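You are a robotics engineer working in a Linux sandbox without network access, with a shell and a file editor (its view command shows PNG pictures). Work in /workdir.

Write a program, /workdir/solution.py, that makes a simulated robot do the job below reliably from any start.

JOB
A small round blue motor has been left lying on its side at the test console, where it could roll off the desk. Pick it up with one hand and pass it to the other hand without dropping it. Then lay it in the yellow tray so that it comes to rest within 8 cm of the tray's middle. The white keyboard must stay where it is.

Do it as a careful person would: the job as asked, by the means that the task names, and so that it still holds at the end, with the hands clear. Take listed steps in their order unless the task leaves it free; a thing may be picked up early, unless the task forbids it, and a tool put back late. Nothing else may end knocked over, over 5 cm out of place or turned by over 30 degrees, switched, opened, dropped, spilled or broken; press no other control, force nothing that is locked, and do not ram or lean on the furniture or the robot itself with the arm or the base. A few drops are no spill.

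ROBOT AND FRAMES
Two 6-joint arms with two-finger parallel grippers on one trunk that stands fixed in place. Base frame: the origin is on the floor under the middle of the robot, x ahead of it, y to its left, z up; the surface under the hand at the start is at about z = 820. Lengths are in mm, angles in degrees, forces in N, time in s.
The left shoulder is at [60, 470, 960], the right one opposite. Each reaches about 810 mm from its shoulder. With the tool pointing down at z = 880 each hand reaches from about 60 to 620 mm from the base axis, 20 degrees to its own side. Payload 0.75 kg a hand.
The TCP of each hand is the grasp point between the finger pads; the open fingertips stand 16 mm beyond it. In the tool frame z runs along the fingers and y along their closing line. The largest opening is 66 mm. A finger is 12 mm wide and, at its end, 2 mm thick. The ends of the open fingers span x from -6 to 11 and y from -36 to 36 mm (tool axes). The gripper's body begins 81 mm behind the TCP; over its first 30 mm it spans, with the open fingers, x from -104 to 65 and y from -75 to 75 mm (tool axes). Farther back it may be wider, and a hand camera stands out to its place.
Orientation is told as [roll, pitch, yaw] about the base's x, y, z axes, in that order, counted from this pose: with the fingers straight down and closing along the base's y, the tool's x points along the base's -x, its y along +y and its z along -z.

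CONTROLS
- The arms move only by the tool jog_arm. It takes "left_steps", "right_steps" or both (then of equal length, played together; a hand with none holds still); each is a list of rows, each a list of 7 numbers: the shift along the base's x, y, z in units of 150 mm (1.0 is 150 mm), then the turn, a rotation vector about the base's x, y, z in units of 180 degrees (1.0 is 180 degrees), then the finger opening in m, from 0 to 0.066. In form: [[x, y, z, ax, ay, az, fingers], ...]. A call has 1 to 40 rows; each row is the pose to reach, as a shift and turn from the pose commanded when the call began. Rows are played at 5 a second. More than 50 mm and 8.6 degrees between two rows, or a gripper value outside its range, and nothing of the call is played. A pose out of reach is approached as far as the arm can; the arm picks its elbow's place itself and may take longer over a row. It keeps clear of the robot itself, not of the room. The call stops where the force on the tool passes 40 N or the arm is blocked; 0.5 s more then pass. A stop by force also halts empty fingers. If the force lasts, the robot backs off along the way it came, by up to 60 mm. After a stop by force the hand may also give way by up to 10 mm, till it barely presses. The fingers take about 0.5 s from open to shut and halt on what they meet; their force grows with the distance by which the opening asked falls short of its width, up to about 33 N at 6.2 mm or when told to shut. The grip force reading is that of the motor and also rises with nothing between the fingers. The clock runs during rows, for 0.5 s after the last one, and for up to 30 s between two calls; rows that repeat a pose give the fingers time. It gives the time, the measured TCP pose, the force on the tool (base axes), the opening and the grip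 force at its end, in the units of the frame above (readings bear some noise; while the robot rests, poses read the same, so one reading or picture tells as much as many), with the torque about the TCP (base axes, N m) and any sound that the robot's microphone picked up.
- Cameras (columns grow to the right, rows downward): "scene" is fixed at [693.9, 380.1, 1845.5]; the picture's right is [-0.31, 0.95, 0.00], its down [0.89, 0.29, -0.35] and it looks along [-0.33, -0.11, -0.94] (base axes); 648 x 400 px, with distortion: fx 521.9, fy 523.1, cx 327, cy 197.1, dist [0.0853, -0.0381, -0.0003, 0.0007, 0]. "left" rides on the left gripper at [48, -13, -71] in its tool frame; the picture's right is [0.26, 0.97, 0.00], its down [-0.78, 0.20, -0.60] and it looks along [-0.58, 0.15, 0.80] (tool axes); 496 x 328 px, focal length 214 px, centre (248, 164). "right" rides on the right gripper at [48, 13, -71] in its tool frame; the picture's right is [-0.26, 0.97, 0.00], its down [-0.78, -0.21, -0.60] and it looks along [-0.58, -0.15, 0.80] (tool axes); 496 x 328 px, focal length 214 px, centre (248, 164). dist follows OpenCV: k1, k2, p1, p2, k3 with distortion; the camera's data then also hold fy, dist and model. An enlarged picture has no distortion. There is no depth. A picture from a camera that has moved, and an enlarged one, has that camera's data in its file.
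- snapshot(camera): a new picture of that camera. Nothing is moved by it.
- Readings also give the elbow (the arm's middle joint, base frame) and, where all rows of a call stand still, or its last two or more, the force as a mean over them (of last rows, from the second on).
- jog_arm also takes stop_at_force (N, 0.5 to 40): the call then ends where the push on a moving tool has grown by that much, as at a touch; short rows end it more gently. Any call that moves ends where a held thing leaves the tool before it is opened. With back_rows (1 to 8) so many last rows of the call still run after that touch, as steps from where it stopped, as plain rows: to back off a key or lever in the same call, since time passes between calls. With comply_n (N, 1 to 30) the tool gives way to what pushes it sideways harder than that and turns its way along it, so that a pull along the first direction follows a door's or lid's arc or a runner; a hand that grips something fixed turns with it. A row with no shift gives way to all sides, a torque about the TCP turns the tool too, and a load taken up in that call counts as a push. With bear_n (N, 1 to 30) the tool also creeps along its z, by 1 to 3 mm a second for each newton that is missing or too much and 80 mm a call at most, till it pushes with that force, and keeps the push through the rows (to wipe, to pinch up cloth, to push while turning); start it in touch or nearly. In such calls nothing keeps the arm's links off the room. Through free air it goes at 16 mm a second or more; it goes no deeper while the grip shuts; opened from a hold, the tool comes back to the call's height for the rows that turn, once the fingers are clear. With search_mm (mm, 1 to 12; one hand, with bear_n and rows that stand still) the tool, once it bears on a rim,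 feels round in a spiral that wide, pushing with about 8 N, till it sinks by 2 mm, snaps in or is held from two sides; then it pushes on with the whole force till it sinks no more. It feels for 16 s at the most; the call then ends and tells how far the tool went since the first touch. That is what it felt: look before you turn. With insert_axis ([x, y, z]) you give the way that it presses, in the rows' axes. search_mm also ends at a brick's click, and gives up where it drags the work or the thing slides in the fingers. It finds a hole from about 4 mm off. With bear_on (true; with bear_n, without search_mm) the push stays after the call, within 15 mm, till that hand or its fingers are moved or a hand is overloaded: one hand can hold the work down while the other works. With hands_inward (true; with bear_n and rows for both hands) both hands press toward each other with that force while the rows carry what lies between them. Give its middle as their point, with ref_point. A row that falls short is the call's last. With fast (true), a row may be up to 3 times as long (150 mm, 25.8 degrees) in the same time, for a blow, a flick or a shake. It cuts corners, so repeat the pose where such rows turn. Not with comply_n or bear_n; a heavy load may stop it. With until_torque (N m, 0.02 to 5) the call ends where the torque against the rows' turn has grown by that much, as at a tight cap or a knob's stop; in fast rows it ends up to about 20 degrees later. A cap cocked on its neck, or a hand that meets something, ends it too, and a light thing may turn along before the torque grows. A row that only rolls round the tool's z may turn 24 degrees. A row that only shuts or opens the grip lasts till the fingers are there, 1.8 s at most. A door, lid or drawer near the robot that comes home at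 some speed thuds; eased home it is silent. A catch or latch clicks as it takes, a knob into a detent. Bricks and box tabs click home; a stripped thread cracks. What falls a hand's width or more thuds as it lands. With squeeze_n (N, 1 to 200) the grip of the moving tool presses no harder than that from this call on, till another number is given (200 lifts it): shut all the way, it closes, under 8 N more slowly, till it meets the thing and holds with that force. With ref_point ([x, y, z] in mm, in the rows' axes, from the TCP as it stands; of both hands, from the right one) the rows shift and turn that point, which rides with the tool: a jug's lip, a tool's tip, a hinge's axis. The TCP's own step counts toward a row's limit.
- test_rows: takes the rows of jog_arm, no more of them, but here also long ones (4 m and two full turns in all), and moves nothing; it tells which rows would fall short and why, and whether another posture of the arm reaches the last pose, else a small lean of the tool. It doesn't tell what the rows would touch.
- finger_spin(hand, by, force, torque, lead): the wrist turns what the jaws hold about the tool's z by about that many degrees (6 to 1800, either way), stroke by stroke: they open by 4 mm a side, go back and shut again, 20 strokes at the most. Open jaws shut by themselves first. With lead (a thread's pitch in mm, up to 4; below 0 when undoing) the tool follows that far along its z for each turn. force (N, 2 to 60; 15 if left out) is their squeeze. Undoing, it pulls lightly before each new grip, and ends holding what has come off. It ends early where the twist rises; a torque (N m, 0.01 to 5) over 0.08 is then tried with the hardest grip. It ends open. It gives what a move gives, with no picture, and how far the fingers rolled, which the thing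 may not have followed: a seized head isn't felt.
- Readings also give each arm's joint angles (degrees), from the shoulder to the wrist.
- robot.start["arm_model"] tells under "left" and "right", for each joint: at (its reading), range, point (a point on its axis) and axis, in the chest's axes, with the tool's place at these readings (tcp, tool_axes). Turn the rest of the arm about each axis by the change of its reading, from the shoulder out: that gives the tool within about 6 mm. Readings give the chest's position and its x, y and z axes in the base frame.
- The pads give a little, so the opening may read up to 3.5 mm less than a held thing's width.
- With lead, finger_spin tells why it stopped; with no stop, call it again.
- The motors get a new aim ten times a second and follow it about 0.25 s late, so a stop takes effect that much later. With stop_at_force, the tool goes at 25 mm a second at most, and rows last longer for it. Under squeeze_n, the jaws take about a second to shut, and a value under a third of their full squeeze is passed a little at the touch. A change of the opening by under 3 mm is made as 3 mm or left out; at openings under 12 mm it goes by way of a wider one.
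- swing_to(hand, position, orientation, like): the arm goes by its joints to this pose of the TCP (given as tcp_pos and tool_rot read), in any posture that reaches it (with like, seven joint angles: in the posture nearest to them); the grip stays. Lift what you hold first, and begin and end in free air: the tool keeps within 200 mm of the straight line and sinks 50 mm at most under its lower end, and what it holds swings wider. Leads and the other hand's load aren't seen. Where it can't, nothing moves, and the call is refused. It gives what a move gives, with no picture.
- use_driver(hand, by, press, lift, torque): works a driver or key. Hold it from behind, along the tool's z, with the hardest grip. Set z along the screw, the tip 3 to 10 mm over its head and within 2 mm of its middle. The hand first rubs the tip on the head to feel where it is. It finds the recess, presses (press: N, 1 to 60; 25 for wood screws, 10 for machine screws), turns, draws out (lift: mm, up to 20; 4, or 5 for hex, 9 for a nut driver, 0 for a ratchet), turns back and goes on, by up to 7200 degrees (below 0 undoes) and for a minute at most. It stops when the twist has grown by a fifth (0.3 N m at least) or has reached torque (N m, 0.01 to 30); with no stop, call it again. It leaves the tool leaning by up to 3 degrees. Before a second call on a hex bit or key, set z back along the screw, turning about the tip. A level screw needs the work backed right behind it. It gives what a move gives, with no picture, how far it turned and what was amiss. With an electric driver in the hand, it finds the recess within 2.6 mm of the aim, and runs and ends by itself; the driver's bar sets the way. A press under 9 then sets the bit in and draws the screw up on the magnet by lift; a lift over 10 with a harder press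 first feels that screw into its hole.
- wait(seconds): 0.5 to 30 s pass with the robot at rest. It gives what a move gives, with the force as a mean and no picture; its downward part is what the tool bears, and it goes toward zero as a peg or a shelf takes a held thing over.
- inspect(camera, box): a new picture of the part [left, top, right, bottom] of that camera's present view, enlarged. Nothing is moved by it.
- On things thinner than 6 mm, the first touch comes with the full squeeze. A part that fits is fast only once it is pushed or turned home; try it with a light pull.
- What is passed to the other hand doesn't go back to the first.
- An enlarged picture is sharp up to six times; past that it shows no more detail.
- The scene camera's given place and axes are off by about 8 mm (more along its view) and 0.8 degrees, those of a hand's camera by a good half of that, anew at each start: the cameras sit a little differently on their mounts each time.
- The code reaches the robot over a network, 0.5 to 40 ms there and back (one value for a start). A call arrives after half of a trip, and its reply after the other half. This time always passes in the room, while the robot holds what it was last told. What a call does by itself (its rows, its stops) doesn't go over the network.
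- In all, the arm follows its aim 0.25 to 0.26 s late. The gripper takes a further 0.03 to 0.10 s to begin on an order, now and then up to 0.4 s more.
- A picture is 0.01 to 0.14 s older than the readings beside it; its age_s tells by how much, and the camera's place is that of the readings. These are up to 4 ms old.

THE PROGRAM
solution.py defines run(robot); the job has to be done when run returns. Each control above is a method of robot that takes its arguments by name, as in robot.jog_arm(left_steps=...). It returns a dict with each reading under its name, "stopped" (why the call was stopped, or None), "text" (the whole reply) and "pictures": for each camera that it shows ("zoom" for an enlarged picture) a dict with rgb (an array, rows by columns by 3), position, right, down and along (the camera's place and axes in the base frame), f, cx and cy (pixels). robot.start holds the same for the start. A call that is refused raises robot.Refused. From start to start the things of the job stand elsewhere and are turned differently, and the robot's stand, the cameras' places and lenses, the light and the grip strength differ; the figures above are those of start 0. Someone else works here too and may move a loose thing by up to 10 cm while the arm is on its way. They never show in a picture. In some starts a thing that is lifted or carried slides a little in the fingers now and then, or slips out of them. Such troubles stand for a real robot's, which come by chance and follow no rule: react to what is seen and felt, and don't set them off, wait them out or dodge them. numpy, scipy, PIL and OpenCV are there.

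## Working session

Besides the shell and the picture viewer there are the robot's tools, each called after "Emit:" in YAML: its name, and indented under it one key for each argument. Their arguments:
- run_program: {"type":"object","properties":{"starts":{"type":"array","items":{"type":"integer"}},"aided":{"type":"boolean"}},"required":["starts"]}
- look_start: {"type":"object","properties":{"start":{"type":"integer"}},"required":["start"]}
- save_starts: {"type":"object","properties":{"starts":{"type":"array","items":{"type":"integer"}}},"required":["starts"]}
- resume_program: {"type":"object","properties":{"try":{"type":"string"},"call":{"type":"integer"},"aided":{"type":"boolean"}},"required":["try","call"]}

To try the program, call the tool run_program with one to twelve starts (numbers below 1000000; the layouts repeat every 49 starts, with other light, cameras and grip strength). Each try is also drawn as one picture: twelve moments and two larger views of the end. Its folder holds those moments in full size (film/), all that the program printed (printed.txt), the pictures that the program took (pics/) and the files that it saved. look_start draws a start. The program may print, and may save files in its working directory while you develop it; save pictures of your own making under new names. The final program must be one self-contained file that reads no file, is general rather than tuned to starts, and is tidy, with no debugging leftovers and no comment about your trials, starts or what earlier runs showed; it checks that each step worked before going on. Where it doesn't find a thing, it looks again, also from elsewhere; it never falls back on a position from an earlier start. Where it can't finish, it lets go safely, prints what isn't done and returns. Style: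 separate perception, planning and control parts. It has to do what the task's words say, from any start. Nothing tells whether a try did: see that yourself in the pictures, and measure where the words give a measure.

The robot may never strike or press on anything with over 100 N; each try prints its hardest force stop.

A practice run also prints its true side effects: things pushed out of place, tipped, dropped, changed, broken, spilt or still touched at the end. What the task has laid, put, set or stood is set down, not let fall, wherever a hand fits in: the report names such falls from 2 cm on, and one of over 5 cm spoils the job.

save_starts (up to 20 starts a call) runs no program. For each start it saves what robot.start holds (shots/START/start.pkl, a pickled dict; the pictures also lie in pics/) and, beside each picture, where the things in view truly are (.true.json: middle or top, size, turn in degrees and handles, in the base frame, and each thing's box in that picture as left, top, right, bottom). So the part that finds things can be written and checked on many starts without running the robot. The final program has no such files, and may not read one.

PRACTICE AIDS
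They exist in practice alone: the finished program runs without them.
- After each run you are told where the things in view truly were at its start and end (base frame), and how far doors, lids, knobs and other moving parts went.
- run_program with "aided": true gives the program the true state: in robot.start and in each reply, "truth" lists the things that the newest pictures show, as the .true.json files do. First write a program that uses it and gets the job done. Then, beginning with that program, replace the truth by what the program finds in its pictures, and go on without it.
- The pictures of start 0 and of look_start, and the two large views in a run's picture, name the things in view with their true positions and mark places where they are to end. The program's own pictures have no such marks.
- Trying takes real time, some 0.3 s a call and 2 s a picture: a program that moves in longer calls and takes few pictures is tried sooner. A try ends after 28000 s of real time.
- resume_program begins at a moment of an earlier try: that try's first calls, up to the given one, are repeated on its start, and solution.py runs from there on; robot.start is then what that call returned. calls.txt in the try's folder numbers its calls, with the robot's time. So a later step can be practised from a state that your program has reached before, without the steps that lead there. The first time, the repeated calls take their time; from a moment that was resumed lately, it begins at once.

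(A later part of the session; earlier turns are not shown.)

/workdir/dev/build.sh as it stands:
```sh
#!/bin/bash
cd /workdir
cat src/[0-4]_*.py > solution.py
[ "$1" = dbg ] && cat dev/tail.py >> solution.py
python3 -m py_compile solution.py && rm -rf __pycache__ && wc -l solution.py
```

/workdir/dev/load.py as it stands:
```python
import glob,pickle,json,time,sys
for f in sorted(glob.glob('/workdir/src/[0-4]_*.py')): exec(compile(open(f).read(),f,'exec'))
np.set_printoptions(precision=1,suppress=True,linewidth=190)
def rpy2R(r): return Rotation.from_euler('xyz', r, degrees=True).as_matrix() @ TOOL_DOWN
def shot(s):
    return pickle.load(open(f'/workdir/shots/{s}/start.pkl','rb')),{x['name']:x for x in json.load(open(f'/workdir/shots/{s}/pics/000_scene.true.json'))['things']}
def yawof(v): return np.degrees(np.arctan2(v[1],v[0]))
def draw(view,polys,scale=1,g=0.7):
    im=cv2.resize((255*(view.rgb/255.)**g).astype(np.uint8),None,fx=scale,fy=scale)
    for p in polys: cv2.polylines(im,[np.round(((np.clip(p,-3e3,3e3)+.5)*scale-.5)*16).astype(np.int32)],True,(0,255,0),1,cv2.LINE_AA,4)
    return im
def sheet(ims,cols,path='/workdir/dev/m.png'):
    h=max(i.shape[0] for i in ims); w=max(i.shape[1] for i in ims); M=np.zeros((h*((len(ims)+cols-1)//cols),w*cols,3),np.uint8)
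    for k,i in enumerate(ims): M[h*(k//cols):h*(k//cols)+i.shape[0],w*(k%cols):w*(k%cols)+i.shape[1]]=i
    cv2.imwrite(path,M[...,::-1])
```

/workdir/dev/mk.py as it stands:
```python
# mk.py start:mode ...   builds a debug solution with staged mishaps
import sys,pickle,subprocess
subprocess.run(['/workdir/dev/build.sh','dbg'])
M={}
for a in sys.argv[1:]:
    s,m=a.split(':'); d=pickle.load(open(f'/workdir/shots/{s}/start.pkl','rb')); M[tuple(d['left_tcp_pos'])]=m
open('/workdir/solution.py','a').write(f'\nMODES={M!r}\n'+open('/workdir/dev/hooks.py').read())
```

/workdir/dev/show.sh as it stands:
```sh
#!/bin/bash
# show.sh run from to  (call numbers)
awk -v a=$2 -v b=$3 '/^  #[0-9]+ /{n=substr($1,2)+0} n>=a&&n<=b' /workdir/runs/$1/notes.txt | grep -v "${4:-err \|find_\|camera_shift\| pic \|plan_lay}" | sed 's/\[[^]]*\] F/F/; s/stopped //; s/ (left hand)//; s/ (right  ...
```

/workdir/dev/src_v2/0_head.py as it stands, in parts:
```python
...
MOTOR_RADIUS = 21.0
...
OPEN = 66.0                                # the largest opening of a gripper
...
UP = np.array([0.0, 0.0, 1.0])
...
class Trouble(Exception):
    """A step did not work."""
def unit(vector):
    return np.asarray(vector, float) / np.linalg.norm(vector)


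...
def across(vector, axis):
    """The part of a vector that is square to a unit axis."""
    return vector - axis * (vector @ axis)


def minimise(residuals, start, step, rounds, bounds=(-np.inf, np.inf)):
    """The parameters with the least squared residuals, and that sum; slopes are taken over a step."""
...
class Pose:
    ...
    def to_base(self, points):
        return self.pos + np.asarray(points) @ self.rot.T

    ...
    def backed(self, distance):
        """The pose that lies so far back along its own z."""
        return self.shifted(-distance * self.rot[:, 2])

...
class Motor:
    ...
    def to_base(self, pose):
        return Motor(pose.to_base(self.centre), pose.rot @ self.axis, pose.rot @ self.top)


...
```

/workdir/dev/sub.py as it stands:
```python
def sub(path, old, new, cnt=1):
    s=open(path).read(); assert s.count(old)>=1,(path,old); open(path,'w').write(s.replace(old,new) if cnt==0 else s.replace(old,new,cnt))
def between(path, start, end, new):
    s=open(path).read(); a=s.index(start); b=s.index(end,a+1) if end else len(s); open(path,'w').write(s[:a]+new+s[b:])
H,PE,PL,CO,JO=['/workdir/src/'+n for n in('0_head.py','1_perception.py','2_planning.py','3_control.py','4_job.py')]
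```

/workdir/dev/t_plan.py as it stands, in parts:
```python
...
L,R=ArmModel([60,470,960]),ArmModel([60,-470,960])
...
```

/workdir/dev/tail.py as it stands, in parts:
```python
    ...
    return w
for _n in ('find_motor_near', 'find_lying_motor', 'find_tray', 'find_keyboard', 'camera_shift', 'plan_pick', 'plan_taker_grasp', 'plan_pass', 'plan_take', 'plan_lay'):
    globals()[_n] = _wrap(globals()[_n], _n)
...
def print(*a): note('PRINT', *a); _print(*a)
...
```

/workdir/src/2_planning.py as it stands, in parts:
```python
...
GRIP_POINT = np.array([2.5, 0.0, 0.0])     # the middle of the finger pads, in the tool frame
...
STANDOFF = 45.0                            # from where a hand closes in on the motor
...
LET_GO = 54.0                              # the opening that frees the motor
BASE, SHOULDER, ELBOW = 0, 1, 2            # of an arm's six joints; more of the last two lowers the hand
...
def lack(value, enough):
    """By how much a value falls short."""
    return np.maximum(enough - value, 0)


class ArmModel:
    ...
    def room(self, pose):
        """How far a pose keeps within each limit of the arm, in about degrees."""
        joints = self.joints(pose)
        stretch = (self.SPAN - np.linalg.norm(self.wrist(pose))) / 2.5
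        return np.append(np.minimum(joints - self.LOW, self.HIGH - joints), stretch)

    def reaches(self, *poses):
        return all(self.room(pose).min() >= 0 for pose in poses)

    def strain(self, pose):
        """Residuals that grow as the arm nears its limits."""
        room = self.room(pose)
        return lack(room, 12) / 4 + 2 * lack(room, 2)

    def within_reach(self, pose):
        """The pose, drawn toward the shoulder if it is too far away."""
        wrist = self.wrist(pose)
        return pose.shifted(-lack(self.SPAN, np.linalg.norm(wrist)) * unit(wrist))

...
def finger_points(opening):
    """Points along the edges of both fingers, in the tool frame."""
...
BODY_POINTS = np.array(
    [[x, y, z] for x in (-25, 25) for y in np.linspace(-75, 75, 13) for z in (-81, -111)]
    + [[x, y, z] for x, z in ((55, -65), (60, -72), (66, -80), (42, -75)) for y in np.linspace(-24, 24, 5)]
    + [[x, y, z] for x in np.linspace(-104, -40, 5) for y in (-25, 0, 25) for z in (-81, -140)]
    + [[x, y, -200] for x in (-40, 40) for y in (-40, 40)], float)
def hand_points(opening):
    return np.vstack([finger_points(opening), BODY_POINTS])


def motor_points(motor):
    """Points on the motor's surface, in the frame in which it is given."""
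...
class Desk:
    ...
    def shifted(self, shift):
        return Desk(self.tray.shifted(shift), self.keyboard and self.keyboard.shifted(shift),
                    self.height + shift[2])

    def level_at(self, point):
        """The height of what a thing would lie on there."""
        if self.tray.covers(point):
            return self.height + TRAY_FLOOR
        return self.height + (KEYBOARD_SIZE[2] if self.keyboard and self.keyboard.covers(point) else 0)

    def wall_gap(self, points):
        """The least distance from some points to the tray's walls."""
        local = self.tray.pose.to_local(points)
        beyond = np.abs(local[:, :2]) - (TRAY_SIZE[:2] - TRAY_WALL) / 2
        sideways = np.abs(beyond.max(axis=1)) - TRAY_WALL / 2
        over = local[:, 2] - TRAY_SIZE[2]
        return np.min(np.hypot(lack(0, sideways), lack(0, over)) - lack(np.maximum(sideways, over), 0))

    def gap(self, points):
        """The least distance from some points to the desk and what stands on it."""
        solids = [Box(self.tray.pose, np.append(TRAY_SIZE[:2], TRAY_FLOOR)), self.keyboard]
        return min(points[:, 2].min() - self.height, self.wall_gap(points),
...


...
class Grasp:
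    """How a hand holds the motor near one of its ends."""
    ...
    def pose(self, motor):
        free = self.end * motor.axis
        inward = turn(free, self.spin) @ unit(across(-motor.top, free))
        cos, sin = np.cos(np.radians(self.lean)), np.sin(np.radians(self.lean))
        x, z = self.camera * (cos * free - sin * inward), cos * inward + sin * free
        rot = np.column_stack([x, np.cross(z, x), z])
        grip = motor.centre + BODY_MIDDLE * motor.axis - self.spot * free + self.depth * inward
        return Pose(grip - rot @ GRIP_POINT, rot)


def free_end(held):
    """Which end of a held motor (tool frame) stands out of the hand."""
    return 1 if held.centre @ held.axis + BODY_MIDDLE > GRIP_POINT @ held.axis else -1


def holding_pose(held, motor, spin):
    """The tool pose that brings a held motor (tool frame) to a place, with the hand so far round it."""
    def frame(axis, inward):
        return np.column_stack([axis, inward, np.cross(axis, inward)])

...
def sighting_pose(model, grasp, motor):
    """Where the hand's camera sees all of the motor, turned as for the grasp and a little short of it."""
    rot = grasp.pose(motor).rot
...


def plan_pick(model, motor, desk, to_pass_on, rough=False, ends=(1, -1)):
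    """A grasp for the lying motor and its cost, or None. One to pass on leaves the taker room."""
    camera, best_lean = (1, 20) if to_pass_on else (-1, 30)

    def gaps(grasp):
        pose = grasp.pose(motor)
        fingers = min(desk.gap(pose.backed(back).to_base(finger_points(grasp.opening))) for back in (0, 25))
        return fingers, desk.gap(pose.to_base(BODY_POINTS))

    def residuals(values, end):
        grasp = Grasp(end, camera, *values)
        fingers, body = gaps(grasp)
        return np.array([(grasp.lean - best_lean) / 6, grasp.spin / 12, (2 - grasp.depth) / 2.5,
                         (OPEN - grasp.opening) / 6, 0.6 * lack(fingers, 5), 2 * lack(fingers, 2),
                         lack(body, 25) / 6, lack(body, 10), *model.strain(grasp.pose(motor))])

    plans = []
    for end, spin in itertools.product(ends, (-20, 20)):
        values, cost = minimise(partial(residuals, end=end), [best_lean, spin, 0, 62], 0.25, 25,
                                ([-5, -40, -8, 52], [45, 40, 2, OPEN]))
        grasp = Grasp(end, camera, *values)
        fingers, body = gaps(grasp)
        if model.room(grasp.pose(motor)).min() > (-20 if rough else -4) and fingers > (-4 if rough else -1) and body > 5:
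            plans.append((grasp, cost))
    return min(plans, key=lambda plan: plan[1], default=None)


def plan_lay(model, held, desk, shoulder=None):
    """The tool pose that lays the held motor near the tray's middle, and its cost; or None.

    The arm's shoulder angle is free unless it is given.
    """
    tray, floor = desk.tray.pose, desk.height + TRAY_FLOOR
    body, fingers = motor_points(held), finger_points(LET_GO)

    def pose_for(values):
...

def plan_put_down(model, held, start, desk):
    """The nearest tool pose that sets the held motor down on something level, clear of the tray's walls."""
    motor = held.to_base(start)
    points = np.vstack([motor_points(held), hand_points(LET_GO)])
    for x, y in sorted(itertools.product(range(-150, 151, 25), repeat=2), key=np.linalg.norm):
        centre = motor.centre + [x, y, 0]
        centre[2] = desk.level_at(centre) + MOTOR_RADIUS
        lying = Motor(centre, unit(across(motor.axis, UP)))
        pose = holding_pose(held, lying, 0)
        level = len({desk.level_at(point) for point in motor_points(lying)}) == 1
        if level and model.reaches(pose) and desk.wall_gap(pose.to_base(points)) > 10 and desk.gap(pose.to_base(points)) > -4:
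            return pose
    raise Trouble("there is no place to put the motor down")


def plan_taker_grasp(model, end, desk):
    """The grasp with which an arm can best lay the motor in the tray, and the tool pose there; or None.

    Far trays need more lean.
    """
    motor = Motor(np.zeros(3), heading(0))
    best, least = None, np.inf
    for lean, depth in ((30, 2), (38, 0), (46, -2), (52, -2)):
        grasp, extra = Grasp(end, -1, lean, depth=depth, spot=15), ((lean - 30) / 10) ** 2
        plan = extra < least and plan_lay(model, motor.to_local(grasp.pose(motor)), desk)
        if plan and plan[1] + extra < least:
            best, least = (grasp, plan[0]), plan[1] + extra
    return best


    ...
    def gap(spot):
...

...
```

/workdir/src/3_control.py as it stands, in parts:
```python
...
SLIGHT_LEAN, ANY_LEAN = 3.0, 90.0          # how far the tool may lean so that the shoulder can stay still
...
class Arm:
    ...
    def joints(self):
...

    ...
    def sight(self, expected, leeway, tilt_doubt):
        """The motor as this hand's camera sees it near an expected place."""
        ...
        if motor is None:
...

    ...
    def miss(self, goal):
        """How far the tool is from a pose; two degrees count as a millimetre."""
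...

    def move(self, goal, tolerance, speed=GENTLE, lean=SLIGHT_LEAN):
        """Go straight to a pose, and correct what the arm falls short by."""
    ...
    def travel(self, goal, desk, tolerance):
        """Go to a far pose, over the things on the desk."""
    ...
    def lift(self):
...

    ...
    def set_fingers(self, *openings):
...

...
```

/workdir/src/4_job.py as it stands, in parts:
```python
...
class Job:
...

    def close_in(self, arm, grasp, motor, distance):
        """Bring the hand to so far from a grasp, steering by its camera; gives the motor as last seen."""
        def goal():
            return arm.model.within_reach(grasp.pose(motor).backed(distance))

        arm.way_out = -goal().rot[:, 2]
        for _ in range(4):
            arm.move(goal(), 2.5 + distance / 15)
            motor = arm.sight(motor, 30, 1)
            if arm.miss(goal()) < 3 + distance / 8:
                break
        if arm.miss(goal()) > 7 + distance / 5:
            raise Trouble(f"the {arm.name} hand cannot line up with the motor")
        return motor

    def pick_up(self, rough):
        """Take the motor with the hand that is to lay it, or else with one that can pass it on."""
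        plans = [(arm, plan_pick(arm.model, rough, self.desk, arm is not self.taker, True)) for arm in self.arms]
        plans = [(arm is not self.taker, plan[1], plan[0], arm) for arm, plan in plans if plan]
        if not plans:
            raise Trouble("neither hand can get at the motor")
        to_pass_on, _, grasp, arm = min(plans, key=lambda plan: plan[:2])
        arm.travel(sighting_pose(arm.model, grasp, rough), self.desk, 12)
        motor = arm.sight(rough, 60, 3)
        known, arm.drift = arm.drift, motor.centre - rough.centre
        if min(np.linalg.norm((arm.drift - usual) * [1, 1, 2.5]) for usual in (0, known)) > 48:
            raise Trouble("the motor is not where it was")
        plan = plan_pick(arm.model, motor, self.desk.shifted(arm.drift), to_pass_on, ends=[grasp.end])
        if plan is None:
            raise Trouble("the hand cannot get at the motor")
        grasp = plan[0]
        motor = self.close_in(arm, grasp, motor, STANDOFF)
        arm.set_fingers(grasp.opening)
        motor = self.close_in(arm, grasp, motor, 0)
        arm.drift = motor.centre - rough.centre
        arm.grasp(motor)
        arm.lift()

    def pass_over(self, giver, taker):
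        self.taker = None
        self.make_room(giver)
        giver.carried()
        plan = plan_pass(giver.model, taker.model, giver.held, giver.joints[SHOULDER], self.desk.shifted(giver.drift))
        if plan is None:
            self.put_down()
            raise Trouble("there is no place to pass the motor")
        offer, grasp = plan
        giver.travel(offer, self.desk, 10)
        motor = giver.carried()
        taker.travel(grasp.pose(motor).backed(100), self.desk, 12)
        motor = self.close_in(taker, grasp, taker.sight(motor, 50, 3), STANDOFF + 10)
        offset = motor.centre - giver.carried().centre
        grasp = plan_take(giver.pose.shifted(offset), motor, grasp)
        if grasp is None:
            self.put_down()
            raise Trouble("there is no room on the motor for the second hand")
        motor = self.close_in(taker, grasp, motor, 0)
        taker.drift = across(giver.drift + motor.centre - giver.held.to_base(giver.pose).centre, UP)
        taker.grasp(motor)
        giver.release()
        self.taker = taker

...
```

```bash
cd /workdir && cat > dev/e1.py <<'E'
exec(open('/workdir/dev/sub.py').read())
between(PL,'def plan_pick(','def plan_lay(','''def plan_grasp(model, motor, desk, end, to_pass_on):
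    """The best grasp for the lying motor by one of its ends, and its cost. One to pass on leaves the taker room."""
    camera, best_lean = (1, 20) if to_pass_on else (-1, 30)

    def residuals(values):
        grasp = Grasp(end, camera, *values)
        fingers, body = grasp.gaps(motor, desk)
        return np.array([(grasp.lean - best_lean) / 6, grasp.spin / 12, (2 - grasp.depth) / 2.5,
                         (OPEN - grasp.opening) / 6, 0.6 * lack(fingers, 5), 2 * lack(fingers, 2),
                         lack(body, 25) / 6, lack(body, 10), *model.strain(grasp.pose(motor))])

    plans = [minimise(residuals, [best_lean, spin, 0, 62], 0.25, 25, ([-5, -40, -8, 52], [45, 40, 2, OPEN]))
             for spin in (-20, 0, 20)]
    values, cost = min(plans, key=lambda plan: plan[1])
    return Grasp(end, camera, *values), cost


def plan_nudge(model, motor, desk, end, to_pass_on):
    """How the fingertips straddle the top of a motor that lies against a wall, and the shift that frees it."""
    grasp = plan_grasp(model, motor.shifted(30 * UP), desk, end, to_pass_on)[0]
    side = unit(np.cross(UP, motor.axis))
    away = max((side, -side), key=lambda way: desk.gap(motor.centre + np.outer([22, 28, 34], way)))
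    return replace(grasp, spin=0, depth=-27, opening=40, spot=0), 35 * away


''')
sub(PL,'''        return Pose(grip - rot @ GRIP_POINT, rot)
''','''        return Pose(grip - rot @ GRIP_POINT, rot)

    def gaps(self, motor, desk):
        """How far the fingers, on their way in, and the gripper's body stay from other things."""
        pose = self.pose(motor)
        fingers = min(desk.gap(pose.backed(back).to_base(finger_points(self.opening))) for back in (0, 25))
        return fingers, desk.gap(pose.to_base(BODY_POINTS))

    def fits(self, motor, desk):
        fingers, body = self.gaps(motor, desk)
        return fingers > -1 and body > 5
''')
sub(PL,'''    def reaches(self, *poses):
        return all(self.room(pose).min() >= 0 for pose in poses)
''','''    def reaches(self, pose, slack=0):
        return self.room(pose).min() >= -slack
''')
between(PL,'def plan_put_down(','def plan_taker_grasp(','''def plan_put_down(model, held, start, desk):
    """A tool pose nearby that sets the held motor down on something level, if possible with no rise of the shoulder."""
    motor, shoulder = held.to_base(start), model.joints(start)[SHOULDER]
    points = np.vstack([motor_points(held), hand_points(LET_GO)])
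    poses = []
    for x, y in itertools.product(range(-150, 151, 25), repeat=2):
        centre = motor.centre + [x, y, 0]
        centre[2] = desk.level_at(centre) + MOTOR_RADIUS
        lying = Motor(centre, unit(across(motor.axis, UP)))
        pose = holding_pose(held, lying, 0)
        level = len({desk.level_at(point) for point in motor_points(lying)}) == 1
        clear = desk.wall_gap(pose.to_base(points)) > 10 and desk.gap(pose.to_base(points)) > -4
        if level and clear and model.reaches(pose):
            poses.append(pose)
    if not poses:
        raise Trouble("there is no place to put the motor down")
    return min(poses, key=lambda pose: np.linalg.norm(pose.pos - start.pos)
               + 40 * lack(model.joints(pose)[SHOULDER], shoulder))


''')
between(JO,'    def close_in(','    def pass_over(','''    def close_in(self, arm, grasp, motor, distance):
        """Bring the hand to so far from a grasp, steering by its camera; gives the motor as last seen."""
        def goal():
            return arm.model.within_reach(grasp.pose(motor).backed(distance))

        arm.way_out = -goal().rot[:, 2]
        cap_hides_can = distance == 0 and grasp.end == 1 and grasp.camera == -1
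        for _ in range(4):
            arm.move(goal(), 2.5 + distance / 15)
            if not cap_hides_can:
                motor = arm.sight(motor, 30, 1)
            if arm.miss(goal()) < 3 + distance / 8:
                break
        if arm.miss(goal()) > 7 + distance / 5:
            raise Trouble(f"the {arm.name} hand cannot line up with the motor")
        return motor

    def reach_for(self, arm, grasp, motor):
        """Bring the open fingers round the lying motor; gives the motor as last seen."""
        if not arm.model.reaches(grasp.pose(motor), 4):
            raise Trouble(f"the {arm.name} hand cannot reach the motor")
        motor = self.close_in(arm, grasp, motor, STANDOFF)
        arm.set_fingers(grasp.opening)
        return self.close_in(arm, grasp, motor, 0)

    def choose_hand(self, motor):
        """The hand for the lying motor, with its grasp: the one that is to lay it, or else one to pass it on."""
        options = []
        for arm, end in itertools.product(self.arms, (1, -1)):
            grasp, cost = plan_grasp(arm.model, motor, self.desk, end, arm is not self.taker)
            if arm.model.reaches(grasp.pose(motor), 20):
                options.append((arm is not self.taker, cost, arm, grasp))
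        if not options:
            raise Trouble("neither hand can reach the motor")
        return min(options, key=lambda option: option[:2])[2:]

    def pick_up(self, rough):
        """Take the lying motor; where the fingers have no room beside it, only draw it away from the wall."""
        arm, grasp = self.choose_hand(rough)
        arm.travel(sighting_pose(arm.model, grasp, rough), self.desk, 12)
        motor = arm.sight(rough, 60, 3)
        known, arm.drift = arm.drift, motor.centre - rough.centre
        if min(np.linalg.norm((arm.drift - usual) * [1, 1, 2.5]) for usual in (0, known)) > 48:
            raise Trouble("the motor is not where it was")
        desk, to_pass_on = self.desk.shifted(arm.drift), arm is not self.taker
        grasp = plan_grasp(arm.model, motor, desk, grasp.end, to_pass_on)[0]
        if not grasp.fits(motor, desk):
            straddle, shift = plan_nudge(arm.model, motor, desk, grasp.end, to_pass_on)
            self.reach_for(arm, straddle, motor)
            arm.move(arm.pose.shifted(shift), 10, lean=ANY_LEAN)
            raise Trouble("the motor lay too close to a wall to be gripped")
        motor = self.reach_for(arm, grasp, motor)
        arm.drift = motor.centre - rough.centre
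        arm.grasp(motor)
        arm.lift()

''')
sub('/workdir/dev/tail.py',"'plan_pick', ","'plan_grasp', 'plan_nudge', ")
E
python3 dev/e1.py; cat dev/t_plan.py
```

```text
exec(open('/workdir/dev/load.py').read())
L,R=ArmModel([60,470,960]),ArmModel([60,-470,960])
se=lambda q:f"{q[1]:.0f}/{q[2]:.0f}"
for s in map(int,sys.argv[1:]) if sys.argv[1:] else range(39):
    d,T=shot(s); t0=time.time()
    bx=lambda n,sz:Box(Pose(np.array([*T[n]['centre'][:2],820.]),turn(UP,T[n]['yaw'])),sz)
    desk=Desk(bx('hold tray',TRAY_SIZE),bx('keyboard',KEYBOARD_SIZE)); m=Motor(np.array(T['small motor']['centre'])+[0,9,0],np.array([0,-1.,0]))
    g=plan_pick(L,m,desk,True)
    if g is None: print(s,'no pick'); continue
    g=g[0]; P=g.pose(m); held=m.to_local(P); q0=L.joints(P); up=L.raised(P,CARRY)
    o=f"{s} see {se(L.joints(sighting_pose(L,g,m)))} pick {se(q0)} up{up.pos[2]-P.pos[2]:.0f}"
    pp=plan_pass(L,R,held,q0[1],desk)
    if pp is None: print(o,'no pass'); continue
    offer,tk=pp; mm=held.to_base(offer); tk=plan_take(offer,mm,tk)
    if tk is None: print(o,'no take'); continue
    Q=tk.pose(mm); qo=L.joints(offer)
    route=plan_route(L,L.joints(up),qo,np.vstack([hand_points(66),motor_points(held)]),desk)
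    rg=min(desk.gap(L.pose(j).to_base(np.vstack([hand_points(66),motor_points(held)]))) for j in route)
    out=-unit(across(offer.rot[:,2],mm.axis)); T1=cKDTree(Q.to_base(hand_points(42))); T2=cKDTree(motor_points(mm))
    ws=[L.pose(L.joints_with_shoulder(offer.shifted(out*k),qo[1])) for k in (0,14,28,41,55)]
    wg=min(T1.query(w.to_base(hand_points(54)))[0].min() for w in ws); mg=min(T2.query(w.to_base(hand_points(54)))[0].min() for w in ws)
    o+=f" rg{rg:.0f} | pass {mm.centre.round()} {yawof(mm.axis):.0f} L{se(qo)} w{qo[4]:.0f} R{se(R.joints(Q))} w{R.joints(Q)[4]:.0f} a{tk.lean} sp{tk.spot} g{wg:.0f},{mg:.0f} {desk.gap(offer.to_base(hand_points(66))):.0f} {desk.gap(Q.to_base(hand_points(66))):.0f}"
    h2=mm.to_local(Q); lay=plan_easy_lay(R,h2,desk,R.joints(Q)[1])
    ml=h2.to_base(lay).to_local(desk.tray.pose); hv=R.raised(lay,CARRY)
    print(o,f"| lay {ml.middle()[:2].round()} p{np.degrees(np.arcsin(ml.axis[2])):.0f} {se(R.joints(lay))} up{hv.pos[2]-lay.pos[2]:.0f} w{desk.wall_gap(lay.to_base(motor_points(h2))*[1,1,0]+828*UP):.0f} wf{desk.wall_gap(lay.to_base(finger_points(LET_GO))):.0f} r{desk.wall_gap(lay.to_base(BODY_POINTS)):.0f}",'%.1f'%(time.time()-t0))
```

```bash
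cd /workdir && python3 - <<'E'
exec(open('/workdir/dev/sub.py').read())
sub('/workdir/dev/t_plan.py','''    g=plan_pick(L,m,desk,True)
    if g is None: print(s,'no pick'); continue
''','''    g=min((plan_grasp(L,m,desk,e,True) for e in(1,-1)),key=lambda p:p[1])
    if not (g[0].fits(m,desk) and L.reaches(g[0].pose(m),4)): print(s,'no pick'); continue
''')
E
python3 dev/t_plan.py | awk '{print $1,$4,$5,$NF}' | tr '\n' ';'; python3 dev/mk.py 1:slipL/0.55 4:slipP 5:slipR/0.5 12:moved/70/-60 20:off/0/40 21:giveup/R
```

```text
0 pick 54/45 0.8;1 pick 47/57 1.1;2 pick 37/75 1.1;3 pick 48/54 1.2;4 pick 56/41 0.7;5 pick 49/54 0.9;6 pick 48/54 0.9;7 pick 56/40 1.2;8 pick 55/43 1.3;9 pick 53/47 0.9;10 pick 54/45 1.2;11 pick 48/56 1.0;12 pick 36/77 0.9;13 pick 56/41 1.2;14 pick 53/45 0.6;15 pick 55/43 0.7;16 pick 56/41 0.8;17 pick 56/40 1.2;18 pick 56/41 0.8;19 pick 57/40 1.2;20 pick 43/65 0.7;21 pick 52/48 0.7;22 pick 52/48 0.9;23 pick 38/74 0.9;24 pick 48/55 0.8;25 pick 54/44 1.3;26 pick 35/78 0.8;27 pick 57/39 1.2;28 pick 36/78 0.8;29 pick 33/82 0.8;30 pick 55/44 0.7;31 pick 52/47 1.1;32 pick 57/40 1.0;33 pick 59/37 0.7;34 pick 53/47 0.8;35 pick 60/35 1.2;36 pick 55/43 1.0;37 pick 46/59 1.1;38 pick 52/48 0.7;1510 solution.py
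```

Emit:
run_program:
  starts: [1,4,5,12,20,21]
  aided: true

```text
start 1: the program ran to its end; ended at 150 s after 82 calls; force stops 0; side effects: none; picture: runs/025_start1/film.png
truly, at the start (base frame, mm): small motor middle [605.0, 284.0, 863.0], turned -90.0 degrees; hold tray middle [552.0, 40.0, 840.0], turned 18.0 degrees; keyboard middle [626.0, 430.0, 833.0], turned -94.0 degrees; blue pliers handle middle [467.0, -227.0, 828.0], turned to 0.0 degrees (shut 0.0, open 16.0); crimping pliers middle [489.0, -203.0, 828.0], turned 82.0 degrees; mouse middle [466.0, 720.0, 836.0], turned -90.0 degrees; signal lead middle [721.0, -221.0, 851.0]
truly, at the end (base frame, mm): small motor middle [529.0, 44.0, 847.0], turned 39.0 degrees; hold tray middle [553.0, 40.0, 840.0], turned 18.0 degrees; keyboard middle [626.0, 430.0, 833.0], turned -94.0 degrees; console emergency stop middle [854.0, 335.0, 915.0], slid to 0.0 (shut 0.0, open 8.0); enter key middle [604.0, 373.0, 841.0], slid to -0.0 (shut 0.0, open 4.0); stop button middle [864.0, 400.0, 896.0], slid to -0.0 (shut 0.0, open 4.0); start button middle [864.0, 455.0, 896.0], slid to -0.0 (shut 0.0, open 4.0); faster button middle [864.0, 510.0, 896.0], slid to -0.0 (shut 0.0, open 4.0); slower button middle [864.0, 565.0, 896.0], slid to -0.0 (shut 0.0, open 4.0); console enable switch middle [861.0, 640.0, 903.0], turned to 90.0 degrees (shut 0.0, open 90.0); monitor middle [1050.0, 368.0, 1152.0], turned -90.0 degrees; crimping pliers middle [489.0, -203.0, 828.0], turned 82.0 degrees; blue pliers handle middle [467.0, -227.0, 828.0], turned to 0.0 degrees (shut 0.0, open 16.0); rag middle [1058.0, 58.0, 936.0], its own corners [[965.0, 149.0, 936.0], [986.0, -46.0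, 937.0], [1144.0, -32.0, 937.0], [1123.0, 164.0, 936.0]], 100% lying open
truly, parts that move: blue pliers handle turns from 0 (shut) to 16 (open) degrees: 0 at the start, 0 to 0 on the way, 0 at the end; enter key slides from 0 (shut) to 4 (open) mm: -0 at the start, -0 to -0 on the way, -0 at the end; console emergency stop slides from 0 (shut) to 8 (open) mm: 0 at the start, 0 to 0 on the way, 0 at the end; stop button slides from 0 (shut) to 4 (open) mm: -0 at the start, -0 to -0 on the way, -0 at the end; start button slides from 0 (shut) to 4 (open) mm: -0 at the start, -0 to -0 on the way, -0 at the end; faster button slides from 0 (shut) to 4 (open) mm: -0 at the start, -0 to -0 on the way, -0 at the end; slower button slides from 0 (shut) to 4 (open) mm: -0 at the start, -0 to -0 on the way, -0 at the end; console enable switch turns from 0 (shut) to 90 (open) degrees: 90 at the start, 90 to 90 on the way, 90 at the end
MODE ['slipL', '0.55']
Trouble: the motor slipped out of the left hand.
The motor lies 26 mm from the tray's middle.
Done: the motor has been picked up, passed and laid in the tray.

start 4: the program ran to its end; ended at 242 s after 103 calls; force stops 1, the hardest at 40 N; side effects: tray hold was pushed out of place; motor was dropped, not set down; picture: runs/025_start4/film.png
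truly, at the start (base frame, mm): small motor middle [649.0, 184.0, 863.0], turned -90.0 degrees; hold tray middle [570.0, -62.0, 840.0], turned 176.0 degrees; keyboard middle [670.0, 330.0, 833.0], turned -94.0 degrees; mouse middle [510.0, 620.0, 836.0], turned -90.0 degrees; blue pliers handle middle [511.0, -327.0, 828.0], turned to 0.0 degrees (shut 0.0, open 16.0); crimping pliers middle [533.0, -303.0, 828.0], turned 82.0 degrees
truly, at the end (base frame, mm): small motor middle [634.0, 30.0, 847.0], turned 2.0 degrees; hold tray middle [622.0, -4.0, 840.0], turned -25.0 degrees; keyboard middle [670.0, 330.0, 833.0], turned -94.0 degrees; blue pliers handle middle [505.0, -331.0, 828.0], turned to 0.0 degrees (shut 0.0, open 16.0); crimping pliers middle [526.0, -305.0, 828.0], turned 87.0 degrees; mouse middle [510.0, 620.0, 836.0], turned -90.0 degrees; enter key middle [648.0, 273.0, 841.0], slid to -0.0 (shut 0.0, open 4.0)
truly, parts that move: blue pliers handle turns from 0 (shut) to 16 (open) degrees: 0 at the start, 0 to 0 on the way, 0 at the end; enter key slides from 0 (shut) to 4 (open) mm: -0 at the start, -0 to -0 on the way, -0 at the end; console emergency stop slides from 0 (shut) to 8 (open) mm: 0 at the start, 0 to 0 on the way, 0 at the end; stop button slides from 0 (shut) to 4 (open) mm: -0 at the start, -0 to -0 on the way, -0 at the end
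MODE ['slipP']
Trouble: the right hand does not see the motor where it should be.
Trouble: the motor slipped out of the left hand.
Trouble: the right hand did not get to its place.
Trouble: the right hand did not get to its place.
Trouble: the left hand does not see the motor where it should be.
Trouble: the left hand does not see the motor where it should be.
Trouble: the motor slipped out of the right hand.
Not done: the motor has not been passed to the other hand and laid near the middle of the tray.

start 5: the program ran to its end; ended at 188 s after 101 calls; force stops 0; side effects: none; picture: runs/025_start5/film.png
truly, at the start (base frame, mm): small motor middle [601.0, 234.0, 863.0], turned -90.0 degrees; hold tray middle [581.0, -13.0, 840.0], turned 10.0 degrees; keyboard middle [622.0, 380.0, 833.0], turned -94.0 degrees; mouse middle [462.0, 670.0, 836.0], turned -90.0 degrees; blue pliers handle middle [463.0, -277.0, 828.0], turned to 0.0 degrees (shut 0.0, open 16.0); crimping pliers middle [485.0, -253.0, 828.0], turned 82.0 degrees
truly, at the end (base frame, mm): small motor middle [577.0, -9.0, 847.0], turned -149.0 degrees; hold tray middle [581.0, -13.0, 840.0], turned 10.0 degrees; keyboard middle [622.0, 380.0, 833.0], turned -94.0 degrees; enter key middle [600.0, 323.0, 841.0], slid to -0.0 (shut 0.0, open 4.0); mouse middle [462.0, 670.0, 836.0], turned -90.0 degrees; crimping pliers middle [485.0, -253.0, 828.0], turned 82.0 degrees; blue pliers handle middle [463.0, -277.0, 828.0], turned to 0.0 degrees (shut 0.0, open 16.0)
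truly, parts that move: blue pliers handle turns from 0 (shut) to 16 (open) degrees: 0 at the start, 0 to 0 on the way, 0 at the end; enter key slides from 0 (shut) to 4 (open) mm: -0 at the start, -0 to -0 on the way, -0 at the end; console emergency stop slides from 0 (shut) to 8 (open) mm: 0 at the start, 0 to 0 on the way, 0 at the end; slower button slides from 0 (shut) to 4 (open) mm: -0 at the start, -0 to -0 on the way, -0 at the end; console enable switch turns from 0 (shut) to 90 (open) degrees: 90 at the start, 90 to 90 on the way, 90 at the end; stop button slides from 0 (shut) to 4 (open) mm: -0 at the start, -0 to -0 on the way, -0 at the end
MODE ['slipR', '0.5']
Trouble: the motor slipped out of the right hand.
Trouble: the motor lay too close to a wall to be gripped.
The motor lies 4 mm from the tray's middle.
Done: the motor has been picked up, passed and laid in the tray.

start 12: the program ran to its end; ended at 115 s after 63 calls; force stops 0; side effects: none; picture: runs/025_start12/film.png
truly, at the start (base frame, mm): small motor middle [543.0, 234.0, 863.0], turned -90.0 degrees; hold tray middle [559.0, 11.0, 840.0], turned -169.0 degrees; keyboard middle [564.0, 380.0, 833.0], turned -94.0 degrees; mouse middle [404.0, 670.0, 836.0], turned -90.0 degrees; crimping pliers middle [427.0, -253.0, 828.0], turned 82.0 degrees; blue pliers handle middle [405.0, -277.0, 828.0], turned to 0.0 degrees (shut 0.0, open 16.0); signal lead middle [671.0, -271.0, 851.0]
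truly, at the end (base frame, mm): small motor middle [549.0, 22.0, 847.0], turned 24.0 degrees; hold tray middle [559.0, 11.0, 840.0], turned -169.0 degrees; keyboard middle [564.0, 380.0, 833.0], turned -94.0 degrees; console emergency stop middle [804.0, 285.0, 915.0], slid to 0.0 (shut 0.0, open 8.0); stop button middle [814.0, 350.0, 896.0], slid to -0.0 (shut 0.0, open 4.0); start button middle [814.0, 405.0, 896.0], slid to -0.0 (shut 0.0, open 4.0); faster button middle [814.0, 460.0, 896.0], slid to -0.0 (shut 0.0, open 4.0); enter key middle [542.0, 323.0, 841.0], slid to -0.0 (shut 0.0, open 4.0); slower button middle [814.0, 515.0, 896.0], slid to -0.0 (shut 0.0, open 4.0); console enable switch middle [811.0, 590.0, 903.0], turned to 90.0 degrees (shut 0.0, open 90.0); monitor middle [1000.0, 318.0, 1152.0], turned -90.0 degrees; crimping pliers middle [427.0, -253.0, 828.0], turned 82.0 degrees; blue pliers handle middle [405.0, -277.0, 828.0], turned to 0.0 degrees (shut 0.0, open 16.0); monitor cable middle [1043.0, 557.0, 940.0]
truly, parts that move: blue pliers handle turns from 0 (shut) to 16 (open) degrees: 0 at the start, 0 to 0 on the way, 0 at the end; enter key slides from 0 (shut) to 4 (open) mm: -0 at the start, -0 to -0 on the way, -0 at the end; console emergency stop slides from 0 (shut) to 8 (open) mm: 0 at the start, 0 to 0 on the way, 0 at the end; stop button slides from 0 (shut) to 4 (open) mm: -0 at the start, -0 to -0 on the way, -0 at the end; start button slides from 0 (shut) to 4 (open) mm: -0 at the start, -0 to -0 on the way, -0 at the end; faster button slides from 0 (shut) to 4 (open) mm: -0 at the start, -0 to -0 on the way, -0 at the end; slower button slides from 0 (shut) to 4 (open) mm: -0 at the start, -0 to -0 on the way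, -0 at the end; console enable switch turns from 0 (shut) to 90 (open) degrees: 90 at the start, 90 to 90 on the way, 90 at the end
MODE ['moved', '70', '-60']
Trouble: the left hand does not see the motor where it should be.
The motor lies 27 mm from the tray's middle.
Done: the motor has been picked up, passed and laid in the tray.

start 20: the program ran to its end; ended at 278 s after 211 calls; force stops 36, the hardest at 40 N; side effects: motor on the floor; tray hold was pushed out of place; picture: runs/025_start20/film.png
truly, at the start (base frame, mm): small motor middle [569.0, 208.0, 863.0], turned -90.0 degrees; hold tray middle [516.0, -30.0, 840.0], turned -176.0 degrees; keyboard middle [590.0, 354.0, 833.0], turned -94.0 degrees; mouse middle [430.0, 644.0, 836.0], turned -90.0 degrees; blue pliers handle middle [431.0, -303.0, 828.0], turned to 0.0 degrees (shut 0.0, open 16.0); crimping pliers middle [453.0, -279.0, 828.0], turned 82.0 degrees
truly, at the end (base frame, mm): small motor middle [419.0, 316.0, 22.0], turned 45.0 degrees; hold tray middle [486.0, 20.0, 840.0], turned -173.0 degrees; keyboard middle [590.0, 354.0, 833.0], turned -94.0 degrees; blue pliers handle middle [431.0, -303.0, 828.0], turned to 0.0 degrees (shut 0.0, open 16.0); crimping pliers middle [453.0, -279.0, 828.0], turned 82.0 degrees; enter key middle [568.0, 297.0, 841.0], slid to -0.0 (shut 0.0, open 4.0); mouse middle [430.0, 644.0, 836.0], turned -90.0 degrees; signal lead middle [721.0, -271.0, 851.0]
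truly, parts that move: blue pliers handle turns from 0 (shut) to 16 (open) degrees: 0 at the start, 0 to 0 on the way, 0 at the end; enter key slides from 0 (shut) to 4 (open) mm: -0 at the start, -0 to -0 on the way, -0 at the end; console emergency stop slides from 0 (shut) to 8 (open) mm: 0 at the start, 0 to 0 on the way, 0 at the end; slower button slides from 0 (shut) to 4 (open) mm: -0 at the start, -0 to -0 on the way, -0 at the end; console enable switch turns from 0 (shut) to 90 (open) degrees: 90 at the start, 90 to 90 on the way, 90 at the end; stop button slides from 0 (shut) to 4 (open) mm: -0 at the start, -0 to -0 on the way, -0 at the end; start button slides from 0 (shut) to 4 (open) mm: -0 at the start, -0 to -0 on the way, -0 at the end; faster button slides from 0 (shut) to 4 (open) mm: -0 at the start, -0 to -0 on the way, -0 at the end
MODE ['off', '0', '40']
Trouble: the right arm is blocked.
Trouble: the right arm is blocked.
Trouble: the right arm is blocked.
Trouble: the right arm is blocked.
Trouble: the right arm is blocked.
Trouble: the right arm is blocked.
Trouble: the motor does not come to bear where it should.
Not done: the motor has not been laid near the middle of the tray.

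start 21: the program ran to its end; ended at 98 s after 67 calls; force stops 0; side effects: none; picture: runs/025_start21/film.png
truly, at the start (base frame, mm): small motor middle [600.0, 184.0, 863.0], turned -90.0 degrees; hold tray middle [516.0, -19.0, 840.0], turned 173.0 degrees; keyboard middle [621.0, 330.0, 833.0], turned -94.0 degrees; mouse middle [461.0, 620.0, 836.0], turned -90.0 degrees; blue pliers handle middle [462.0, -327.0, 828.0], turned to 0.0 degrees (shut 0.0, open 16.0); crimping pliers middle [484.0, -303.0, 828.0], turned 82.0 degrees
truly, at the end (base frame, mm): small motor middle [535.0, -16.0, 847.0], turned -146.0 degrees; hold tray middle [516.0, -19.0, 840.0], turned 173.0 degrees; keyboard middle [621.0, 330.0, 833.0], turned -94.0 degrees; blue pliers handle middle [462.0, -327.0, 828.0], turned to 0.0 degrees (shut 0.0, open 16.0); crimping pliers middle [484.0, -303.0, 828.0], turned 82.0 degrees; mouse middle [461.0, 620.0, 836.0], turned -90.0 degrees; enter key middle [599.0, 273.0, 841.0], slid to -0.0 (shut 0.0, open 4.0); signal lead middle [721.0, -321.0, 851.0]
truly, parts that move: blue pliers handle turns from 0 (shut) to 16 (open) degrees: 0 at the start, 0 to 0 on the way, 0 at the end; enter key slides from 0 (shut) to 4 (open) mm: -0 at the start, -0 to -0 on the way, -0 at the end; console enable switch turns from 0 (shut) to 90 (open) degrees: 90 at the start, 90 to 90 on the way, 90 at the end; console emergency stop slides from 0 (shut) to 8 (open) mm: 0 at the start, 0 to 0 on the way, 0 at the end; stop button slides from 0 (shut) to 4 (open) mm: -0 at the start, -0 to -0 on the way, -0 at the end; start button slides from 0 (shut) to 4 (open) mm: -0 at the start, -0 to -0 on the way, -0 at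 the end; faster button slides from 0 (shut) to 4 (open) mm: -0 at the start, -0 to -0 on the way, -0 at the end
MODE ['giveup', 'R']
Trouble: staged.
Trouble: staged.
Trouble: staged.
Trouble: staged.
Trouble: staged.
Trouble: staged.
Not done: the motor has not been laid near the middle of the tray.
```

```bash
cd /workdir && grep "plan_grasp\|PICK_UP" runs/025_start12/notes.txt | cut -c1-120; echo; W=140 dev/show.sh 025_start20 32 62 "find_\|camera_shift\|err "
```

```text
PICK_UP M([606.9,208.4,863.] yaw-91.5 tilt0.0)
  plan_grasp -> (G(e1 a23 s1 d0.2 w66 sp18.0) 1.29)
  plan_grasp -> (G(e-1 a6 s-14 d-4.7 w62 sp18.0) 21.46)
  plan_grasp -> (G(e1 a-5 s40 d-8.0 w52 sp18.0) 36877.56)
  plan_grasp -> (G(e-1 a45 s-40 d-8.0 w52 sp18.0) 8475.39)
PICK_UP M([536.9,268.4,863.] yaw-91.5 tilt0.0)
  plan_grasp -> (G(e1 a20 s0 d0.5 w66 sp18.0) 0.53)
  plan_grasp -> (G(e-1 a20 s0 d0.5 w66 sp18.0) 0.53)
  plan_grasp -> (G(e1 a-5 s40 d-8.0 w52 sp18.0) 44158.95)
  plan_grasp -> (G(e-1 a45 s-40 d-8.0 w52 sp18.0) 9462.48)
  plan_grasp -> (G(e-1 a16 s-1 d0.1 w66 sp18.0) 1.72)

  #32 t51.2 l n11 [526.5,29.2,970.9] F[-1.3,0.5,-2.9] w54.0 sh47.7 el41.9 
  #33 t52.9 l n6 [526.4,29.4,1004.9] F[-20.2,12.,-8.3] w66.0 sh47.6 el35.8 
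 travel left P([678.7,299.9,1004.9] z[3.1,-6.,-7.4]) DB([503.8,-30.,820.] yaw3.1 up[0.,0.]) 25
  #34 t57.5 l n20 [679.4,300.6,1004.5] F[29.4,-2.,6.2] w66.0 sh47.9 el35.3 
  #35 pic s right small [521.,-16.,922.] y-145.0 t46 hold  [516.,-30.,840.] y-176.0 t0
  held M([-11.,0.4,7.1] yaw0.4 tilt-31.8) drift [9.3,-9.,0.]
  #36 pic s scene small [521.,-16.,922.] y-145.0 t46 hold  [516.,-30.,840.] y-176.0 t0
  #37 pic i scene small [521.,-16.,922.] y-145.0 t46 hold  [516.,-30.,840.] y-176.0 t0
  lined DB([515.,-33.4,820.] yaw2.8 up[0.,0.]) drift [11.2,-4.7,0.]
  plan_lay -> (P([510.9,-33.9,849.2] z[5.3,0.2,-8.5]) 0.00)
  plan_lay -> (P([509.5,-31.3,849.9] z[4.3,2.9,-8.5]) 1.74)
 travel right P([508.3,9.5,904.8] z[4.,2.5,-8.8]) DB([503.8,-28.6,820.] yaw2.8 up[0.,0.]) 12
 climb
  #38 t62.4 r n17 [507.7,9.6,972.5] F[2.3,1.,-4.3] w43.5 sh43.5 el46.0 
  #39 t64.5 r n8 [507.9,10.,905.3] F[-13.5,-14.3,-7.6] w43.5 sh49.8 el45.3 
  #40 pic s right small [515.,15.,902.] y-139.0 t97 hold  [516.,-30.,840.] y-176.0 t0
  held M([-11.9,1.1,6.6] yaw0.9 tilt-28.0) drift [11.2,-4.7,0.]
  #41 pic s scene small [515.,15.,902.] y-139.0 t97 hold  [516.,-30.,840.] y-176.0 t0
  #42 pic i scene small [516.,15.,902.] y-139.0 t97 hold  [516.,-30.,840.] y-176.0 t0
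  lined DB([513.5,-33.2,820.] yaw3.7 up[0.,0.]) drift [8.4,-2.3,0.]
  plan_lay -> (P([509.,-34.7,849.3] z[4.7,0.3,-8.8]) 0.00)
  plan_lay -> (P([508.4,-34.,849.3] z[4.7,0.4,-8.8]) 0.01)
 travel right P([506.,6.,904.3] z[4.6,0.3,-8.9]) DB([505.2,-30.9,820.] yaw3.7 up[0.,0.]) 12
 climb
  #43 t68.9 r n14 [505.5,7.2,1013.] F[-13.2,-19.1,-10.6] w43.5 sh49.4 el27.5 
  #44 t71.5 r n10 [506.6,6.5,900.] F[14.6,19.4,-0.4] w43.5 sh60.2 el25.9 
  #45 pic s right small [516.,6.,897.] y-176.0 t93 hold  [516.,-30.,840.] y-176.0 t0
  held M([-11.1,1.1,7.2] yaw2.6 tilt-28.5) drift [8.4,-2.3,0.]
  #46 pic s scene small [516.,6.,896.] y-176.0 t93 hold  [516.,-30.,840.] y-176.0 t0
  #47 pic i scene small [516.,6.,896.] y-176.0 t93 hold  [516.,-30.,840.] y-176.0 t0
  lined DB([512.7,-29.,820.] yaw3.5 up[0.,0.]) drift [7.9,1.7,0.]
  plan_lay -> (P([508.6,-30.7,850.1] z[4.8,0.2,-8.8]) 0.00)
  plan_lay -> (P([511.2,-37.,850.2] z[4.5,-1.6,-8.8]) 6.20)
 travel right P([508.9,3.1,891.7] z[9.,-3.2,-2.8]) DB([504.8,-30.7,820.] yaw3.5 up[0.,0.]) 12
 climb
  #48 t76.0 r n15 [516.8,-2.7,976.] F[10.5,19.9,-2.7] w43.5 sh60.4 el26.9 
  #49 t78.4 r n9 [516.5,-5.5,890.5] F[-0.2,0.6,-1.] w43.5 sh69.3 el24.5 
  #50 pic s right small [526.,-9.,894.] y166.0 t98 hold  [516.,-30.,840.] y-176.0 t0
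  held M([-11.3,1.,7.3] yaw1.8 tilt-26.3) drift [7.9,1.7,0.]
  #51 pic s scene small [526.,-10.,891.] y166.0 t98 hold  [516.,-30.,840.] y-176.0 t0
  #52 pic i scene small [526.,-10.,891.] y166.0 t98 hold  [516.,-30.,840.] y-176.0 t0
  lined DB([513.5,-26.2,820.] yaw3.6 up[0.,0.]) drift [8.6,4.8,0.]
  plan_lay -> (P([509.3,-27.9,850.5] z[4.4,0.3,-9.]) 0.00)
  plan_lay -> (P([516.3,-34.5,851.9] z[-1.9,5.1,-8.4]) 117.60)
 travel right P([507.8,13.8,896.7] z[7.1,-1.4,-6.9]) DB([504.9,-30.9,820.] yaw3.6 up[0.,0.]) 12
 climb
  #53 t80.3 r n6 [514.,-7.6,874.] F[5.2,7.9,-1.3] w43.5 sh69.4 el27.0 in row 3:  at 40 N 
  #54 t81.0 r n0 [513.5,-6.1,875.] F[-9.6,-18.7,-2.6] w43.5 sh69.3 el26.6 
  #55 t82.5 r n5 [516.3,-2.5,899.3] F[-14.8,-24.4,-1.9] w43.5 sh69.4 el22.4 
 climb
  #56 t83.6 r n6 [514.8,-1.5,895.9] F[-12.1,-22.9,-1.4] w43.5 sh69.4 el22.4 in row 3:  at 40 N 
  #57 t84.4 r n0 [513.9,-0.9,894.6] F[3.3,9.2,-3.8] w43.5 sh69.4 el22.3 
  #58 t85.9 r n5 [514.4,-2.6,890.2] F[8.1,14.7,-6.4] w43.5 sh70.1 el22.1 
 climb
  #59 t86.8 r n6 [512.3,-3.6,877.1] F[-0.7,-1.7,-2.3] w43.5 sh70.0 el24.2 in row 3:  at 40 N 
  #60 t87.6 r n0 [511.3,-3.2,874.9] F[9.6,16.7,-4.2] w43.5 sh70.1 el24.2 
  #61 t89.1 r n5 [512.8,-2.1,883.8] F[6.7,11.2,-5.1] w43.5 sh70.0 el23.0 
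 climb
  #62 t90.3 r n7 [511.2,-0.8,881.9] F[4.5,7.2,-1.7] w43.5 sh69.9 el22.9 in row 4:  at 40 N 
```

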